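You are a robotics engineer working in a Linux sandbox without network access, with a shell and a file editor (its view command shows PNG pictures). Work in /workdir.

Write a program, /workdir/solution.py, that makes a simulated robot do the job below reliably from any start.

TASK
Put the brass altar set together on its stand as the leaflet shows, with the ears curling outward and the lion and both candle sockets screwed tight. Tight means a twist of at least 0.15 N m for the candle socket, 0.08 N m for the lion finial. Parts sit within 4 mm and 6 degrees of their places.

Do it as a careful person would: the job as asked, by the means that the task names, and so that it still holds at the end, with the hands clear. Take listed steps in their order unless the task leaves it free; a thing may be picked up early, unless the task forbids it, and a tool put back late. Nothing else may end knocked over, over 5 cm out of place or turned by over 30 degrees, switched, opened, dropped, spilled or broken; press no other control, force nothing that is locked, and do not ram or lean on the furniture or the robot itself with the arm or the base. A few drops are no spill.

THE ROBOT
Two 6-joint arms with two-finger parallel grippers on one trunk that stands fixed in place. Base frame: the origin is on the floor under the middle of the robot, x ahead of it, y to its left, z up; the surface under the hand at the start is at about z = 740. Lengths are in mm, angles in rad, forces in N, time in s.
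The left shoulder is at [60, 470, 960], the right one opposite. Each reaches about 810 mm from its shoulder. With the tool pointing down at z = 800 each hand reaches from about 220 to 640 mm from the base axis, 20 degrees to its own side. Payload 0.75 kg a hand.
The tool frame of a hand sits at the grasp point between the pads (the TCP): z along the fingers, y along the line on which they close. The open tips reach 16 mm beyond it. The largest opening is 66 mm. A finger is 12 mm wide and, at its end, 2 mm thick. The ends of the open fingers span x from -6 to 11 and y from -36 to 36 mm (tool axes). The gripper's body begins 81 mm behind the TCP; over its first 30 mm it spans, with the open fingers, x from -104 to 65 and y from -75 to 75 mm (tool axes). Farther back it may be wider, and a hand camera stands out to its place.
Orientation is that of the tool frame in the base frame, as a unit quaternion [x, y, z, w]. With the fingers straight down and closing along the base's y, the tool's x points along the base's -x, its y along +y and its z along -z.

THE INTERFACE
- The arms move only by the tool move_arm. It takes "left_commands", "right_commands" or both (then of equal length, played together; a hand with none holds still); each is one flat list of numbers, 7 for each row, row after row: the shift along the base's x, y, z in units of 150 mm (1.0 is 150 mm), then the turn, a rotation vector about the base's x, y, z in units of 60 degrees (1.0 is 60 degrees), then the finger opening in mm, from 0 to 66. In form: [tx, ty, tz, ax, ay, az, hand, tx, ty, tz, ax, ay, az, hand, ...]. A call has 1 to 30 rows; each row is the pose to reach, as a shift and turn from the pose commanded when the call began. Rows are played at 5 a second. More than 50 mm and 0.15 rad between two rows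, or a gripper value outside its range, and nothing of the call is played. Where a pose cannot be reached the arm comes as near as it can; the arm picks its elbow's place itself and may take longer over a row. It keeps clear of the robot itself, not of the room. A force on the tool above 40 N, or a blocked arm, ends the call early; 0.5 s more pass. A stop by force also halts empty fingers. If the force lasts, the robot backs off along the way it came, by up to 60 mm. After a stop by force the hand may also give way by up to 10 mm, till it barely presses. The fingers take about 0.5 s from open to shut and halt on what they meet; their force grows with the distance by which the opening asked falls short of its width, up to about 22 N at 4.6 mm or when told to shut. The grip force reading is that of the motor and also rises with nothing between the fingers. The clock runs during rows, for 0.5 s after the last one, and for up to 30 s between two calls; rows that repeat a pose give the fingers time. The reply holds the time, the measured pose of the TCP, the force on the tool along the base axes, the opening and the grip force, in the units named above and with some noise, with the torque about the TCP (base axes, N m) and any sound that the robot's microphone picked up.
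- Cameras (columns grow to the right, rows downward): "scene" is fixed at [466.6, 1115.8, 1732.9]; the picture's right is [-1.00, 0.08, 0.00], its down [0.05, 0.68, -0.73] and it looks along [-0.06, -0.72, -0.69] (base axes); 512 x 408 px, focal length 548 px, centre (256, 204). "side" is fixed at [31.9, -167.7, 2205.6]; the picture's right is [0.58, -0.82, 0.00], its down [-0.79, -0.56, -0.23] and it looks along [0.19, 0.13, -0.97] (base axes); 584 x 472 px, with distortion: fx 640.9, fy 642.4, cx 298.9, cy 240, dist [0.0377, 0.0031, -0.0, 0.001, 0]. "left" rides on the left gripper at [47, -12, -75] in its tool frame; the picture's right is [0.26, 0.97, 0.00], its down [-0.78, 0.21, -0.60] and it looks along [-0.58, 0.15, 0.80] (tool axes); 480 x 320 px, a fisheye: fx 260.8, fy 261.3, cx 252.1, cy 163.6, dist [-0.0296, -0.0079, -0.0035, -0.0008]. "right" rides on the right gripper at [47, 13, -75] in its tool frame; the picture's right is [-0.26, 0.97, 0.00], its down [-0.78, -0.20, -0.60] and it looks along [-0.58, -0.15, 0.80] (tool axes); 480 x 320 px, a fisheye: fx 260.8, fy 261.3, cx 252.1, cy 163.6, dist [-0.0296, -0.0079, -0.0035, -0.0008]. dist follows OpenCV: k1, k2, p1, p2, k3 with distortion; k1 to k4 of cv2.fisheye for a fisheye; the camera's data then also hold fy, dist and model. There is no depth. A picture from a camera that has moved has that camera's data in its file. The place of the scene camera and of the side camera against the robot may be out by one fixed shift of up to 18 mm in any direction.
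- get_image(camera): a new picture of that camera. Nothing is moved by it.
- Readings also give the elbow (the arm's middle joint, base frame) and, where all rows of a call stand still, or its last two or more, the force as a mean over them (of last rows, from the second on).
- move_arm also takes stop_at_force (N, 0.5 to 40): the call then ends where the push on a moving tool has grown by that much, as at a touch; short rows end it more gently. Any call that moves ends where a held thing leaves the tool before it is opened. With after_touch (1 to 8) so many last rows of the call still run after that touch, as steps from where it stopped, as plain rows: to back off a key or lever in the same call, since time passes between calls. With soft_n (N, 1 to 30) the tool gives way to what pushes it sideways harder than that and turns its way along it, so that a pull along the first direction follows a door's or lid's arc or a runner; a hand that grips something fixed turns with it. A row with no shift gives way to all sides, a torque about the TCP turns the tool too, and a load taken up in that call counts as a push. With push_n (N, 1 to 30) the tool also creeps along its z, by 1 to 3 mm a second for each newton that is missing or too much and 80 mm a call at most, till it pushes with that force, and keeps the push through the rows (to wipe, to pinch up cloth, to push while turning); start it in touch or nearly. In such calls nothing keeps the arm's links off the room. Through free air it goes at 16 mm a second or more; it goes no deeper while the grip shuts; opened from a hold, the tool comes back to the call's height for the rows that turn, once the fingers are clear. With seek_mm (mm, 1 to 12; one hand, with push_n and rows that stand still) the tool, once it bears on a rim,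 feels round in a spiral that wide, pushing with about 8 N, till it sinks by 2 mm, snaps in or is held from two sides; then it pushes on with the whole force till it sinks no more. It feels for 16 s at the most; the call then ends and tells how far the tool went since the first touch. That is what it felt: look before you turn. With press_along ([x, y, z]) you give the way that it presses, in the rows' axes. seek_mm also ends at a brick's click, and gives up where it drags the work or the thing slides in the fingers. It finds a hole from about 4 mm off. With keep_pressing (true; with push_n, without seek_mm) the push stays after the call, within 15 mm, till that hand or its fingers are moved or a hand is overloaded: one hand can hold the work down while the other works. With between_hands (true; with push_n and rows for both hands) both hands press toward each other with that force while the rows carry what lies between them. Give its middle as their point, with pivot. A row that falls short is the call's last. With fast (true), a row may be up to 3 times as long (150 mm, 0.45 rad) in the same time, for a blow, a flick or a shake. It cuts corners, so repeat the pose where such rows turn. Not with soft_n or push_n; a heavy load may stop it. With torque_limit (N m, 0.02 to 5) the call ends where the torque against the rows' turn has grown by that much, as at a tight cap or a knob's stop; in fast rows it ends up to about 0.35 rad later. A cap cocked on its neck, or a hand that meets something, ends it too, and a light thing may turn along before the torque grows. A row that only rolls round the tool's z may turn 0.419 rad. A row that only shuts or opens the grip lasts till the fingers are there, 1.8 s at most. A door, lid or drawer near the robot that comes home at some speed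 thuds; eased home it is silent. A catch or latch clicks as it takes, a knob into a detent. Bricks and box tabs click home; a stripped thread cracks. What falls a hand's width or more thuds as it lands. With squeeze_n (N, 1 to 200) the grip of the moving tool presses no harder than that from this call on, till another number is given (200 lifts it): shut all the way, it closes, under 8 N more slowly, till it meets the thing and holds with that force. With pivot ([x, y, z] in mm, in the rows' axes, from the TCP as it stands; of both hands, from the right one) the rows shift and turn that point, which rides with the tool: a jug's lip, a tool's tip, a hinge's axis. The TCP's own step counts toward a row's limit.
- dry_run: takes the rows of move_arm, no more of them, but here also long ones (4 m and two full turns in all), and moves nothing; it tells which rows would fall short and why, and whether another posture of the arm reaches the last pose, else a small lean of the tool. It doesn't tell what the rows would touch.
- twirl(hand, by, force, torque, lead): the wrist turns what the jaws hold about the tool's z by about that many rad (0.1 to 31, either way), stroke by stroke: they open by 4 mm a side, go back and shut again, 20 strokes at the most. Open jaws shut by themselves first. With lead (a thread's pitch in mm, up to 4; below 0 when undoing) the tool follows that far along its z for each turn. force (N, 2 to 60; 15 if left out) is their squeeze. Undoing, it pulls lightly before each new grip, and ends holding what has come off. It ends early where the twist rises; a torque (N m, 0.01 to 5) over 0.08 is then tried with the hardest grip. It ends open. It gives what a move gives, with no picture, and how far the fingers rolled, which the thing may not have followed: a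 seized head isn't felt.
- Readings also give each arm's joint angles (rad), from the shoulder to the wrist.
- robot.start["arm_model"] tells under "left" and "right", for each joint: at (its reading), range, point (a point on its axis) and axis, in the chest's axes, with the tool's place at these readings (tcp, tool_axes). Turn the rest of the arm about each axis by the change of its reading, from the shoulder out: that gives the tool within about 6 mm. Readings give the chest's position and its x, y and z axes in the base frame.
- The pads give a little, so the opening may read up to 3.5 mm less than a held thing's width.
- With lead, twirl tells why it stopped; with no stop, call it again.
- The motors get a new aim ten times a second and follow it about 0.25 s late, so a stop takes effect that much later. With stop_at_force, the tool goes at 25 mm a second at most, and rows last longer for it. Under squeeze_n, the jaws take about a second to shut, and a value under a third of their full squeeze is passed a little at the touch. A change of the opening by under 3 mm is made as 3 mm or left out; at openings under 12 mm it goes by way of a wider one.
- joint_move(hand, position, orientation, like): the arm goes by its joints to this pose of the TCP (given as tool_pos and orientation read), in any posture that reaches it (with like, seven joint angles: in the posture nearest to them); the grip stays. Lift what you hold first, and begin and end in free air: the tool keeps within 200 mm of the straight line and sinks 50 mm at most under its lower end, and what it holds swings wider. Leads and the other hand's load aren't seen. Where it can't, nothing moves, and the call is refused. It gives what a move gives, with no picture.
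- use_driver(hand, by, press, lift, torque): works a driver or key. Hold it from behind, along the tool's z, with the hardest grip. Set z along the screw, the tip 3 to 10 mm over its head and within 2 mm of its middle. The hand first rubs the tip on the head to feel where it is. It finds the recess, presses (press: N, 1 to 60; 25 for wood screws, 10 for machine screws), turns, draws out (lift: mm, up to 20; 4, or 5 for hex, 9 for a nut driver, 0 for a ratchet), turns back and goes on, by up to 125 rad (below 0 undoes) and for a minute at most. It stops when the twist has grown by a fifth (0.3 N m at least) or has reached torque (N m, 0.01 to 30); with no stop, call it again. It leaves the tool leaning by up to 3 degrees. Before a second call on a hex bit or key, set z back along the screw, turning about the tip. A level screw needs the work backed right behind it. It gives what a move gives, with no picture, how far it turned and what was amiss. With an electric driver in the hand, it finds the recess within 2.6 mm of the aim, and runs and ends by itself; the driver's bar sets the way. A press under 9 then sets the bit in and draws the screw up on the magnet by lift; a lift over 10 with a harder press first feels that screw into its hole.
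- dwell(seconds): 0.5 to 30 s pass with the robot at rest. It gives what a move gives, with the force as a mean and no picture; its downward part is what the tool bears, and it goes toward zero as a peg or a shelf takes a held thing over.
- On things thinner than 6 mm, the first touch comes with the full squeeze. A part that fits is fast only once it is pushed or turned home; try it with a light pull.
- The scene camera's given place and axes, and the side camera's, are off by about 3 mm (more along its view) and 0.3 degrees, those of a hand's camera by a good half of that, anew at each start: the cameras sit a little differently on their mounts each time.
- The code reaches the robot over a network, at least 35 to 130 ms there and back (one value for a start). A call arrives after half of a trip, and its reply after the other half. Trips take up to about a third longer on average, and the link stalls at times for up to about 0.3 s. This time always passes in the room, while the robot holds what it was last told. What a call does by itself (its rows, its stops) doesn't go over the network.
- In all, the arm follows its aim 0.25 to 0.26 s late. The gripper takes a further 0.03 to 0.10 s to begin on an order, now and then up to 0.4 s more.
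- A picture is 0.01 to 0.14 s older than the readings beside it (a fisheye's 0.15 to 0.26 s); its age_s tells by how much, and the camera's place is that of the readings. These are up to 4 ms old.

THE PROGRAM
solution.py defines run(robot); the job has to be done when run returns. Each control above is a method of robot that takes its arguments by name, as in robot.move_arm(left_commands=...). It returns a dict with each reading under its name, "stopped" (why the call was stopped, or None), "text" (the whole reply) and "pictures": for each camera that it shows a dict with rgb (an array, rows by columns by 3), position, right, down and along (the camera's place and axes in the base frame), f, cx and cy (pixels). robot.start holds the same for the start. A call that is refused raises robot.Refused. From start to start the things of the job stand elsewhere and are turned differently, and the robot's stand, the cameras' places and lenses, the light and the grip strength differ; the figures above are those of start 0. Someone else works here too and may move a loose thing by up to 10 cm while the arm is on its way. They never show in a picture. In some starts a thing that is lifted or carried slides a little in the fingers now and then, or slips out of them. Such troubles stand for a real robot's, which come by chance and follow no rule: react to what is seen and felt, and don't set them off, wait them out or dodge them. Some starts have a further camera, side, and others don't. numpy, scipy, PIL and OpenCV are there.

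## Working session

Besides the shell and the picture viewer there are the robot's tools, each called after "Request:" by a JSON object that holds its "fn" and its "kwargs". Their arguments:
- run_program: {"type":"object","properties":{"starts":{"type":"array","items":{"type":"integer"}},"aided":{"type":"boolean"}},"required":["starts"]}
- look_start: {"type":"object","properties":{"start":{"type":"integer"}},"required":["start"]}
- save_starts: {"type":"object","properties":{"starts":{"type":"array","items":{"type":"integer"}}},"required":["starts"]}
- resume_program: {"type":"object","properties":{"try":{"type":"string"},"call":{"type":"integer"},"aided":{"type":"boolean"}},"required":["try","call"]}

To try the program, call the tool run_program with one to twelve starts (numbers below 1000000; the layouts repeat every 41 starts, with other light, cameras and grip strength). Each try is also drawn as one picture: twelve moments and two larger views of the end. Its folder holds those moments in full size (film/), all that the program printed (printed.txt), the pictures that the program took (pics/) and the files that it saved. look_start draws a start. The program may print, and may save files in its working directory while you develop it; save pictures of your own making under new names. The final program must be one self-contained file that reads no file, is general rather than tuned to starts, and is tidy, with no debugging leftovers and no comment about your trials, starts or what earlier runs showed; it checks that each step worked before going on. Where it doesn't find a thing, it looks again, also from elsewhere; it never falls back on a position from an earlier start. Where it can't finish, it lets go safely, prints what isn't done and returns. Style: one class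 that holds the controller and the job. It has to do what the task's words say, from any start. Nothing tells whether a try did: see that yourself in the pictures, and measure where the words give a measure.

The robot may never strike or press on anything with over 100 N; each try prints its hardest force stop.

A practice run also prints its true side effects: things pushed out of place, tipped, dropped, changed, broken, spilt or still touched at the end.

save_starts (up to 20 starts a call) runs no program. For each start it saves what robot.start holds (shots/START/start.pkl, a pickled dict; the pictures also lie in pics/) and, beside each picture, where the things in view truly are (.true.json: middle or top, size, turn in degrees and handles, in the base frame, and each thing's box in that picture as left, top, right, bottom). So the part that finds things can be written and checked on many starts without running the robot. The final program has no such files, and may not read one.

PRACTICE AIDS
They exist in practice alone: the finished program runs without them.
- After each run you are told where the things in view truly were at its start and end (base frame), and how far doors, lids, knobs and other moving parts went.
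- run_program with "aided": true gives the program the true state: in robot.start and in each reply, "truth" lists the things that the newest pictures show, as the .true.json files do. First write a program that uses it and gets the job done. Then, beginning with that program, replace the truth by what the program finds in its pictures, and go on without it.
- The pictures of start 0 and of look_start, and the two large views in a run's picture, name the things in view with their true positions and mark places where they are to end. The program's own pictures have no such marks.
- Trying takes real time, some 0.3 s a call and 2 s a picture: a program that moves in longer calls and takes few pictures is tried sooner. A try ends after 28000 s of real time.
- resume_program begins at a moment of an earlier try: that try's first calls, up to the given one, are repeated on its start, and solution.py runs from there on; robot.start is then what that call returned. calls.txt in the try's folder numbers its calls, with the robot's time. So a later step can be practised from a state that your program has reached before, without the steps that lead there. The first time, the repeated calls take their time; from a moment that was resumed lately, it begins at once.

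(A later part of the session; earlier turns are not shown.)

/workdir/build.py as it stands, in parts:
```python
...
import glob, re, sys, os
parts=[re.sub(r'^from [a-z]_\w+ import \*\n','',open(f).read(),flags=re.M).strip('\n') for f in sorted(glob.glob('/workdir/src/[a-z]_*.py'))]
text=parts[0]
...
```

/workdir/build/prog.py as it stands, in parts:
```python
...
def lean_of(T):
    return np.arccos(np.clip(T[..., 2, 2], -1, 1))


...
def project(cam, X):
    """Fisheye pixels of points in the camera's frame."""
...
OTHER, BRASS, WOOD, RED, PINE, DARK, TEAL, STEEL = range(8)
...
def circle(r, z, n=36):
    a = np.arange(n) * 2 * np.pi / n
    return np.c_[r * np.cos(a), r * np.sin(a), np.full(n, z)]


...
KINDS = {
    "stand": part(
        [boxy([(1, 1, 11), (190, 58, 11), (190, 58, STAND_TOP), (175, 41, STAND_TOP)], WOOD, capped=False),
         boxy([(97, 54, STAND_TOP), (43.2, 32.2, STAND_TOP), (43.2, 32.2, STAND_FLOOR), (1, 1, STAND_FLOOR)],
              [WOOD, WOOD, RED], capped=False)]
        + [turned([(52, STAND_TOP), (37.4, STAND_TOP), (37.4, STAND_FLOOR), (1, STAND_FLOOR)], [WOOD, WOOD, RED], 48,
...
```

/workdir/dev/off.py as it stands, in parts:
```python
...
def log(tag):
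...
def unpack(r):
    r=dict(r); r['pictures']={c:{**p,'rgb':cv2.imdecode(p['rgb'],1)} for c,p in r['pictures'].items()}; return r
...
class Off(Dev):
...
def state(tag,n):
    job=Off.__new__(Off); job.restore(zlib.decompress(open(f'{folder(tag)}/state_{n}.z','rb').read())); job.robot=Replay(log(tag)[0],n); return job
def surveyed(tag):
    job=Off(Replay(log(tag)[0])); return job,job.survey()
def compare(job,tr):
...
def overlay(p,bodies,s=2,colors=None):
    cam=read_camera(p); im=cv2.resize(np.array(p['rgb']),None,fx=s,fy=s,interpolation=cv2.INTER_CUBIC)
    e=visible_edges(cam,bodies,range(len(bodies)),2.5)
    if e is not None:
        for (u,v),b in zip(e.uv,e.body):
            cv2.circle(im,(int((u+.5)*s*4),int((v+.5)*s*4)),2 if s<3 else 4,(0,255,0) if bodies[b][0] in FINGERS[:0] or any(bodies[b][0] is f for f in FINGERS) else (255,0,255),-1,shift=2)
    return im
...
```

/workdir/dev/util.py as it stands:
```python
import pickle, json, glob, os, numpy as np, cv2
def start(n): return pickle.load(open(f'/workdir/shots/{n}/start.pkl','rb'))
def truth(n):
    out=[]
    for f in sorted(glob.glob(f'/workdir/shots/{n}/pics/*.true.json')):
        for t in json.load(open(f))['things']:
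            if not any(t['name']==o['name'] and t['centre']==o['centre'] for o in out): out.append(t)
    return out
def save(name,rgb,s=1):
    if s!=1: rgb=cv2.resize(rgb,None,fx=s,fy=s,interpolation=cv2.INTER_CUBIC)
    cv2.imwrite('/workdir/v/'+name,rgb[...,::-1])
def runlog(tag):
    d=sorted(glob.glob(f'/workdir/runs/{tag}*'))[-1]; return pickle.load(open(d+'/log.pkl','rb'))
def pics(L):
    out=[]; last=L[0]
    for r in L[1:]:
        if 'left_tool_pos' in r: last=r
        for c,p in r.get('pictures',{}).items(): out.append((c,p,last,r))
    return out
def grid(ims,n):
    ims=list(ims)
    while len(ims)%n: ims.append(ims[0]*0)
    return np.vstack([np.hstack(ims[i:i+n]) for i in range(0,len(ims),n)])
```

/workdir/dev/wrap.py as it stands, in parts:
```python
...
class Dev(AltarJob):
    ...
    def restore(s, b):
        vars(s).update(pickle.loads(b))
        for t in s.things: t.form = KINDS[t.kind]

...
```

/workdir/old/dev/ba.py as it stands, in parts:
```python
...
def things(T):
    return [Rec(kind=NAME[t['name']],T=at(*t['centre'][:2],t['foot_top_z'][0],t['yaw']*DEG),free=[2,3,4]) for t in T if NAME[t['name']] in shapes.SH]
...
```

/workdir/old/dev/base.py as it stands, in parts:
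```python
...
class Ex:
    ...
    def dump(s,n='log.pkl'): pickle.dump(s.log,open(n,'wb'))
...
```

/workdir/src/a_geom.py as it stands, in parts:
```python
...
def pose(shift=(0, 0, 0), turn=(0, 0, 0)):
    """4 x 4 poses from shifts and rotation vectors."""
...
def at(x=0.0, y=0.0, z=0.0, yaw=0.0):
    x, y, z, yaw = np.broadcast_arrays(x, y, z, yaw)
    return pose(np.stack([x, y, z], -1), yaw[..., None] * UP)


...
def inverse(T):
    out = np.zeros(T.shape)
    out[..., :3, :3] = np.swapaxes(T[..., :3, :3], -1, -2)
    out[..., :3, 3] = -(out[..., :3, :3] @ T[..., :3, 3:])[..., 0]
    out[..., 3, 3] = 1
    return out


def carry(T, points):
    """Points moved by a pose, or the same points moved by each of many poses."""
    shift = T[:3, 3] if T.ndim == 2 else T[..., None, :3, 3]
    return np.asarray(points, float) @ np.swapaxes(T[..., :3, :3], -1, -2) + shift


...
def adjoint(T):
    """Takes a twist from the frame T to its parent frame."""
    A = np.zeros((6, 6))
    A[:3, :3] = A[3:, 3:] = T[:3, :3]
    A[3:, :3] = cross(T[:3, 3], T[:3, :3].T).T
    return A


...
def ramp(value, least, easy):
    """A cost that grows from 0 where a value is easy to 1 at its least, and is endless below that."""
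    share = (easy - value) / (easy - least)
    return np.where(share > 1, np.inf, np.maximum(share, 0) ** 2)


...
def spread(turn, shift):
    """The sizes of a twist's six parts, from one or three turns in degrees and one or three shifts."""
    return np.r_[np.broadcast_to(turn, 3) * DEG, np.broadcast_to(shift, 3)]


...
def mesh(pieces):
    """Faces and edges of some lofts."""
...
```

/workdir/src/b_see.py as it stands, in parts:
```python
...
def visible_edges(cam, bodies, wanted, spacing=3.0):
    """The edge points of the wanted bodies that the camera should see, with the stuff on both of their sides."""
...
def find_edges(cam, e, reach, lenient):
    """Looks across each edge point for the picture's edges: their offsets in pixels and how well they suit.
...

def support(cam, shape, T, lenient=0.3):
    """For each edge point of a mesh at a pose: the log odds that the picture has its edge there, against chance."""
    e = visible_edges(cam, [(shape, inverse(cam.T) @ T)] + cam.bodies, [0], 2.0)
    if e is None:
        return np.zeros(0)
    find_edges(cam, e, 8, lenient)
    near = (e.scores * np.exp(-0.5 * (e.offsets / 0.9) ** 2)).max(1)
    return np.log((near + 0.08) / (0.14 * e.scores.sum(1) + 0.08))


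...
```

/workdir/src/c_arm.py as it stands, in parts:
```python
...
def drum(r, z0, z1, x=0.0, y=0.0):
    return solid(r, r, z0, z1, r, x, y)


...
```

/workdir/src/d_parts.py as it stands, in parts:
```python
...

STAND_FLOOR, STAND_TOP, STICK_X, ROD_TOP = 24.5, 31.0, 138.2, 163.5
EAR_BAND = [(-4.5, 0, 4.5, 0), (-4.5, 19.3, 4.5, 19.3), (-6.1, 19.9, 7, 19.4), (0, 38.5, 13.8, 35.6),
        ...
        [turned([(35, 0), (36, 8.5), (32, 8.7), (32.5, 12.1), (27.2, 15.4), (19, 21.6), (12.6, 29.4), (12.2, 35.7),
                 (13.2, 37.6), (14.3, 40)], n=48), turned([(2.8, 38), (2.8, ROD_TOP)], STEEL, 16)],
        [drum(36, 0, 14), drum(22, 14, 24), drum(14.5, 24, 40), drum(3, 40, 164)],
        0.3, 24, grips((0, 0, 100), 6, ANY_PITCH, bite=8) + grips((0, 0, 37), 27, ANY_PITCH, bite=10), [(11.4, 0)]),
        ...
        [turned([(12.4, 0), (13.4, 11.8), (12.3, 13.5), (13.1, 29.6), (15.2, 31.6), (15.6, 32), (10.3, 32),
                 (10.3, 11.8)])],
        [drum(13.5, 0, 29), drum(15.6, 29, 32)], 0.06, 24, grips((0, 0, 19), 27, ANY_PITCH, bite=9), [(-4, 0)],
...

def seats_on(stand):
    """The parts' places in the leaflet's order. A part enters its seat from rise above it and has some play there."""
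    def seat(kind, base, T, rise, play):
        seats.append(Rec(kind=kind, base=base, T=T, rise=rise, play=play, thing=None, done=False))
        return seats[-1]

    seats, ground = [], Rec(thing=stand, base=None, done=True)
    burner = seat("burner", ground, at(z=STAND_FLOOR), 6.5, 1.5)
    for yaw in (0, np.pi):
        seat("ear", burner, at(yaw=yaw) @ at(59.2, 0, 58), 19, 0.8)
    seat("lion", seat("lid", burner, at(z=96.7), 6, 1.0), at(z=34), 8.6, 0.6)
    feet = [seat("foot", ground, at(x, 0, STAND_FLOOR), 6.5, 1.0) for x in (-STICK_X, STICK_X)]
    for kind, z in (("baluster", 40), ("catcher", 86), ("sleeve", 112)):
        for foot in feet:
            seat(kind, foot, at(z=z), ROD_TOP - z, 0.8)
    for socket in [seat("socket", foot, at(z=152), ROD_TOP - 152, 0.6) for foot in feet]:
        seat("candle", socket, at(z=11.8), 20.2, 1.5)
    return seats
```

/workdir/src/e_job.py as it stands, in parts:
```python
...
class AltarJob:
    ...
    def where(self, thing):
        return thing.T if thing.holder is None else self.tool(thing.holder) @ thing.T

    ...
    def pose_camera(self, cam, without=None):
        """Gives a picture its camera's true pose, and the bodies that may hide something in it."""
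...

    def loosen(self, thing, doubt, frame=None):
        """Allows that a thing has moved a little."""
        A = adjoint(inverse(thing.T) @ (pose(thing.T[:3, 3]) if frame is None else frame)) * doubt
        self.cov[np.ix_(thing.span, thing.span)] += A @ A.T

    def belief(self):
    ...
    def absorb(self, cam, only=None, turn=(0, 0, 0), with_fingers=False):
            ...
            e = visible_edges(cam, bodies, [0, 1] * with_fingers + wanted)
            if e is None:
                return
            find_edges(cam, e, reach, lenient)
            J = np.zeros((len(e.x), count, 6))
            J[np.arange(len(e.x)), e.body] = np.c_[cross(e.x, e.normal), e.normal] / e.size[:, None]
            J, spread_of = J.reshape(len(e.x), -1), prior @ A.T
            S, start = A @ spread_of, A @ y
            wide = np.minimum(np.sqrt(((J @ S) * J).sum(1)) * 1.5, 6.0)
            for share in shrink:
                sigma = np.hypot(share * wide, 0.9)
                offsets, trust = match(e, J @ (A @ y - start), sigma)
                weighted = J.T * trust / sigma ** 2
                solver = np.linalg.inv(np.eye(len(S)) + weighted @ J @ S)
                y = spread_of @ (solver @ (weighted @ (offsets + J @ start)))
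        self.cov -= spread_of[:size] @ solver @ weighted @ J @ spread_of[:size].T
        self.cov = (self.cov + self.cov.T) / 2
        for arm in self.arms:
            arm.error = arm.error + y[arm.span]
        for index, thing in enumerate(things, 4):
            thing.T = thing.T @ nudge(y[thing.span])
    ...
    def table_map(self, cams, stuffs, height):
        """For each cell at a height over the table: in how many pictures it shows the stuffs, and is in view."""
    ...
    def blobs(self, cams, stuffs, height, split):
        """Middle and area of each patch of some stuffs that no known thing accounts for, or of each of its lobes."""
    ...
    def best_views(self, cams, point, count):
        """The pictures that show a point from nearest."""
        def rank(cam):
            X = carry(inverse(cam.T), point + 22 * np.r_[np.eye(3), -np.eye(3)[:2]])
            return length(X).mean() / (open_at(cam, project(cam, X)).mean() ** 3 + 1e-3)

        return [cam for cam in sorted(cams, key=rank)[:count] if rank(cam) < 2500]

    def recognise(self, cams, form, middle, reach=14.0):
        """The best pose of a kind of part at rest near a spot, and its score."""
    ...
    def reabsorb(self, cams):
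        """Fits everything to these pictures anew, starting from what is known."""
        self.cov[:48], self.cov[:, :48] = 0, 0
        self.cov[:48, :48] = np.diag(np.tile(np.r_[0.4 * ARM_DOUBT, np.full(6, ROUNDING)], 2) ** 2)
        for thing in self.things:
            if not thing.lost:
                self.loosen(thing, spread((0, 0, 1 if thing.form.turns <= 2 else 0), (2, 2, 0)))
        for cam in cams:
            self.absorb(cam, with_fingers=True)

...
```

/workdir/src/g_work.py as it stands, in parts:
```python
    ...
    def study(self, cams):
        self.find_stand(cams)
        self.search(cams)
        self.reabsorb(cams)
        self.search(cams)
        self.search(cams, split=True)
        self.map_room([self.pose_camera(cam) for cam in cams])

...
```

```bash
cd /workdir && python - <<'EOF'
def sub(p,a,b,n=1):
    s=open(p).read(); assert s.count(a)>=1,(p,a); open(p,'w').write(s.replace(a,b) if n==0 else s.replace(a,b,n))
A,B,C,D,E,F,G=['/workdir/src/'+f for f in 'a_geom.py b_see.py c_arm.py d_parts.py e_job.py f_plan.py g_work.py'.split()]
sub(A,'''    """A cost that grows from 0 where a value is easy to 1 at its least, and is endless below that."""
    share = (easy - value) / (easy - least)
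    return np.where(share > 1, np.inf, np.maximum(share, 0) ** 2)''','''    """A cost that grows from 0 where a value is easy to 4 at its least, and is endless below that."""
    square = np.maximum((easy - value) / (easy - least), 0) ** 2
    return np.where(square > 1, np.inf, square + 3 * (square * square) ** 2)''')
sub(B,'''def support(cam, shape, T, lenient=0.3):
    """For each edge point of a mesh at a pose: the log odds that the picture has its edge there, against chance."""
    e = visible_edges(cam, [(shape, inverse(cam.T) @ T)] + cam.bodies, [0], 2.0)
    if e is None:
        return np.zeros(0)
    find_edges(cam, e, 8, lenient)
    near = (e.scores * np.exp(-0.5 * (e.offsets / 0.9) ** 2)).max(1)
    return np.log((near + 0.08) / (0.14 * e.scores.sum(1) + 0.08))
''','''def support(cam, shape, T):
    """How well a picture bears out a mesh at a pose: the mean log odds, against chance, that it has its edges there."""
    e = visible_edges(cam, [(shape, inverse(cam.T) @ T)] + cam.bodies, [0], 2.0)
    if e is None:
        return 0.0
    find_edges(cam, e, 8, 0.3)
    near = (e.scores * np.exp(-0.5 * (e.offsets / 0.9) ** 2)).max(1)
    return np.log((near + 0.08) / (0.14 * e.scores.sum(1) + 0.08)).sum() / max(len(near), 30)
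''')
# dims
sub(D,'STAND_FLOOR, STAND_TOP, STICK_X, ROD_TOP = 24.5, 31.0, 138.2, 163.5','STAND_FLOOR, STAND_TOP, STICK_X, ROD_TOP = 24.2, 31.0, 138.2, 163.8')
sub(D,'(13.2, 37.6), (14.3, 40)], n=48)','(13.2, 37.6), (14.3, 40), (13.4, 41.8)], n=48)')
sub(D,'drum(14.5, 24, 40), drum(3, 40, 164)','drum(14.5, 24, 42), drum(3, 42, 164)')
sub(D,'(10.3, 11.8)])]','(10.3, 15)])]')
s=open(D).read(); s=s[:s.index('def seats_on')]+'''def seats_on(stand):
    """The parts' places in the leaflet's order. A part enters its seat from rise above it, has some play there, and
    stays at rest above it until it is screwed down."""
    def seat(kind, base, T, rise, play, rest=0.0):
        seats.append(Rec(kind=kind, base=base, T=T, rise=rise, play=play, rest=rest, thing=None, done=False))
        return seats[-1]

    seats, ground = [], Rec(thing=stand, base=None, done=True)
    burner = seat("burner", ground, at(z=STAND_FLOOR), 6.8, 1.5)
    for yaw in (0, np.pi):
        seat("ear", burner, at(yaw=yaw) @ at(59.2, 0, 58.8), 18.2, 0.8)
    seat("lion", seat("lid", burner, at(z=96.4), 6.2, 1.0), at(z=34.6), 8.0, 0.6, 6.2)
    feet = [seat("foot", ground, at(x, 0, STAND_FLOOR), 6.8, 1.0) for x in (-STICK_X, STICK_X)]
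    for kind, z in (("baluster", 41.8), ("catcher", 87.8), ("sleeve", 113.8)):
        for foot in feet:
            seat(kind, foot, at(z=z), ROD_TOP - z, 0.8)
    for socket in [seat("socket", foot, at(z=153.8), ROD_TOP - 153.8, 0.6, 3.8) for foot in feet]:
        seat("candle", socket, at(z=15), 17, 1.2)
    return seats
'''
open(D,'w').write(s)
# filter
sub(E,'''    def loosen(self, thing, doubt, frame=None):
        """Allows that a thing has moved a little."""
        A = adjoint(inverse(thing.T) @ (pose(thing.T[:3, 3]) if frame is None else frame)) * doubt
        self.cov[np.ix_(thing.span, thing.span)] += A @ A.T
''','''    def loosen(self, things, doubt, frame=None):
        """Allows that some things have moved a little as one, in a frame or about the foot of the first."""
        frame = pose(things[0].T[:3, 3]) if frame is None else frame
        A = np.concatenate([adjoint(inverse(thing.T) @ frame) * doubt for thing in things])
        span = np.concatenate([thing.span for thing in things])
        self.cov[np.ix_(span, span)] += A @ A.T
''')
sub(E,"self.loosen(thing, spread((0, 0, 1 if","self.loosen([thing], spread((0, 0, 1 if")
sub(E,'''            wide = np.minimum(np.sqrt(((J @ S) * J).sum(1)) * 1.5, 6.0)
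''','''            wide = np.minimum(np.sqrt(((J @ S) * J).sum(1)) * 1.5, 6.0)
            worth = np.minimum(1, (60 + 0.1 * np.bincount(e.body)) / (np.bincount(e.body) + 1))[e.body]  # errors are shared
''')
sub(E,"weighted = J.T * trust / sigma ** 2","weighted = J.T * worth * trust / sigma ** 2")
EOF
python build.py && cat > dev/s1.py <<'EOF'
from off import *
for tag in sys.argv[1:]:
    t=time.time(); job,cams=surveyed(tag); job.study(cams); n=int(tag.split('start')[1])
    print(tag,compare(job,truth(n)),f'{time.time()-t:.0f}s')
    out=''
    for t in job.things[1:]:
        if t.lost: continue
        v=job.best_views([job.pose_camera(c,t) for c in cams],carry(t.T,t.form.mesh.middle),4)
        out+=f' {t.kind[:3]}:{np.mean([support(c,t.form.mesh,t.T) for c in v]):.2f}'
    print('   support',out)
    pickle.dump(zlib.compress(job.state()),open(f'/workdir/snap/sv_{n}.pkl','wb'))
EOF
cd dev; export OMP_NUM_THREADS=1; (python s1.py 021_start4 021_start0 021_start2 021_start3 011_start1 > /tmp/a.txt & python s1.py 021_start6 021_start7 011_start17 014_start12 014_start19 > /tmp/b.txt; wait); cat /tmp/a.txt /tmp/b.txt
```

```text
1842 lines
021_start4 shift [-0.  3.] dyaw 0.39  bur:2.2 ear:0.7 ear:0.9 lid:1.1 foo:1.5 foo:1.4 bal:1.5 bal:2.3 cat:1.4 cat:2.2 sle:1.4 sleeve:LOST soc:1.5 soc:348.3 can:1.3 can:1.4 25s
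   support  rac:0.89 bur:0.59 ear:0.61 ear:0.78 lid:0.85 lio:0.51 foo:0.65 foo:0.66 bal:1.12 bal:1.06 cat:0.84 cat:1.00 sle:0.77 soc:0.91 soc:0.68 can:1.00 can:0.95
021_start0 shift [-9.9  8.3] dyaw 0.63  bur:4.5 ear:4.3 ear:4.5 lid:3.9 foo:2.3 foo:5.3 bal:5.2 bal:7.6 cat:3.2 cat:7.2 sle:3.7 sle:4.7 soc:2.6 soc:170.8 can:3.3 can:5.9 26s
   support  rac:1.04 bur:0.54 ear:0.70 ear:0.70 lid:0.92 lio:0.48 foo:0.69 foo:0.61 bal:1.10 bal:0.57 cat:0.86 cat:1.05 sle:0.78 sle:0.76 soc:0.80 soc:0.82 can:0.94 can:0.90
021_start2 shift [-2.4  3.4] dyaw -0.05  bur:1.4 ear:1.4 ear:1.4 lid:1.0 foo:1.0 foo:1.4 bal:0.7 bal:0.9 cat:0.8 cat:1.4 sle:0.1 sle:1.4 soc:435.2 soc:0.2 can:0.8 can:1.2 24s
   support  rac:1.13 bur:0.53 ear:0.81 ear:0.81 lid:0.94 lio:0.46 foo:0.64 foo:0.69 bal:1.07 bal:1.07 cat:0.89 cat:0.87 sle:0.80 sle:0.83 soc:0.89 soc:0.77 can:0.96 can:0.93
021_start3 shift [0.3 1.9] dyaw -0.36  bur:0.5 ear:0.5 ear:0.8 lid:0.8 foo:1.1 foo:0.2 bal:0.7 bal:0.3 cat:1.0 cat:1.2 sle:0.7 sle:0.9 soc:321.5 soc:0.8 can:0.1 can:0.6 24s
   support  rac:1.15 bur:0.58 ear:0.72 ear:0.74 lid:1.09 lio:0.52 foo:0.47 foo:0.64 bal:1.10 bal:1.09 cat:0.83 cat:1.06 sle:0.89 sle:0.86 soc:0.88 soc:0.81 can:1.02 can:0.78
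011_start1 shift [-4.1  1.1] dyaw 0.36  bur:0.6 ear:1.6 ear:1.1 lid:1.3 foo:0.5 foo:1.1 bal:0.6 bal:1.4 cat:0.9 cat:0.6 sle:0.4 sle:0.5 soc:0.5 soc:366.5 can:1.4 can:1.1 25s
   support  rac:0.99 bur:0.56 ear:0.44 ear:0.72 lid:0.92 lio:0.61 foo:0.64 foo:0.64 bal:1.04 bal:1.04 cat:1.09 cat:0.91 sle:0.87 sle:0.75 soc:0.82 soc:0.79 can:1.16 can:0.88
021_start6 shift [-1.8  1.1] dyaw -0.28  bur:1.4 ear:1.4 ear:1.0 lid:1.4 foo:0.8 foo:0.7 bal:0.7 bal:1.7 cat:0.9 cat:1.3 sle:0.8 sle:0.7 soc:1.0 soc:270.8 can:0.5 can:1.6 25s
   support  rac:0.82 bur:0.48 ear:0.66 ear:0.63 lid:0.96 lio:0.54 foo:0.68 foo:0.64 bal:1.08 bal:0.78 cat:0.92 cat:0.92 sle:0.86 sle:0.84 soc:0.78 soc:0.82 can:0.88 can:0.87
021_start7 shift [-2.7 -0.1] dyaw 0.11  bur:1.3 ear:0.9 ear:0.9 lid:0.7 foo:1.0 foo:0.6 bal:1.1 bal:1.2 cat:0.4 cat:0.8 sle:0.6 sle:0.3 soc:441.1 soc:1.9 can:0.2 can:0.3 26s
   support  rac:0.96 bur:0.55 ear:0.74 ear:0.75 lid:0.90 lio:0.43 foo:0.66 foo:0.62 bal:1.08 bal:0.99 cat:1.03 cat:0.81 sle:0.82 sle:0.72 soc:0.88 soc:0.75 can:0.92 can:0.86
011_start17 shift [-4.  -1.8] dyaw 0.17  bur:2.1 ear:2.7 ear:2.2 lid:1.4 foo:0.1 foo:2.1 bal:2.2 bal:1.3 cat:2.2 cat:1.4 sle:2.0 sle:2.0 soc:438.2 soc:1.2 can:1.8 can:2.2 24s
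   support  rac:0.95 bur:0.52 ear:0.75 ear:0.69 lid:0.85 lio:0.49 foo:0.64 foo:0.65 bal:1.07 bal:1.09 cat:1.04 cat:0.93 sle:0.80 sle:0.79 soc:0.87 soc:0.71 can:0.90 can:0.89
014_start12 shift [2.  3.4] dyaw 0.27  bur:1.2 ear:0.7 ear:1.3 lid:1.3 foo:1.8 foo:0.9 bal:0.3 bal:1.4 cat:0.7 cat:1.7 sle:1.2 sle:1.3 soc:350.5 soc:0.7 can:0.9 can:1.0 24s
   support  rac:1.04 bur:0.50 ear:0.66 ear:0.58 lid:0.87 lio:0.56 foo:0.63 foo:0.55 bal:0.89 bal:0.58 cat:1.06 cat:0.83 sle:0.78 sle:0.57 soc:0.82 soc:0.70 can:0.82 can:0.82
014_start19 shift [1.  1.7] dyaw 0.12  bur:0.8 ear:0.6 ear:0.6 lid:0.8 foo:0.8 foo:0.8 bal:0.9 bal:1.3 cat:0.8 cat:1.1 sle:0.4 sle:1.3 soc:1.4 soc:307.6 can:0.7 can:0.9 24s
   support  rac:1.09 bur:0.57 ear:0.76 ear:0.78 lid:1.13 lio:0.44 foo:0.65 foo:0.66 bal:1.10 bal:0.89 cat:0.91 cat:1.00 sle:0.85 sle:0.83 soc:0.76 soc:0.80 can:0.97 can:0.93
```

```bash
cd /workdir/dev && cat > s2.py <<'EOF'
from off import *
tag='021_start4'; job,cams=surveyed(tag); L=log(tag)
job2=Off.__new__(Off); job2.restore(zlib.decompress(pickle.load(open('/workdir/snap/sv_4.pkl','rb'))))
for a,b in zip(job.arms,job2.arms): a.error=b.error
job.things=job2.things; job.cov=job2.cov
cams=[job.pose_camera(c) for c in cams]
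p=np.array([381,242,760.]); ims=[]
for c in job.best_views(cams,p,7):
    uv=project(c,carry(inverse(c.T),p)); im=overlay(list(unpack(L[0][c.call][2])['pictures'].values())[0],c.bodies,3)
    cv2.circle(im,tuple(int(v*3) for v in uv),4,(255,255,255),-1); ims.append(cv2.getRectSubPix(im,(330,330),tuple(float(v*3) for v in uv)))
shown,seen=job.table_map(cams,(BRASS,),7); i,j=int((381-100)/4),int((242+700)/4)
m=(shown/(seen+.1))[i-20:i+21,j-20:j+21]; ims.append(cv2.resize(np.dstack([m*255,(m>.62)*200,seen[i-20:i+21,j-20:j+21]*25]).astype(np.uint8),(330,330),interpolation=0))
save('a.png',grid(ims,4))
for split in (False,True): print([(b.middle.round(),b.area) for b in job.blobs(cams,(BRASS,),7,split)])
for mid in ((381,242),(385,256),(391,270)):
    T,s=job.recognise(job.best_views(cams,np.r_[mid,755],5),KINDS['sleeve'],np.array(mid)); print(T[:3,3],lean_of(T),s)
EOF
export OMP_NUM_THREADS=1; python s2.py
```

```text
[]
[]
[383.18 242.36 740.  ] 0.0 0.7962566844919786
[383.21 242.17 740.  ] 0.0 0.8152941176470588
[401.83 264.72 752.5 ] 1.5707963267948963 0.2538474213214698
```

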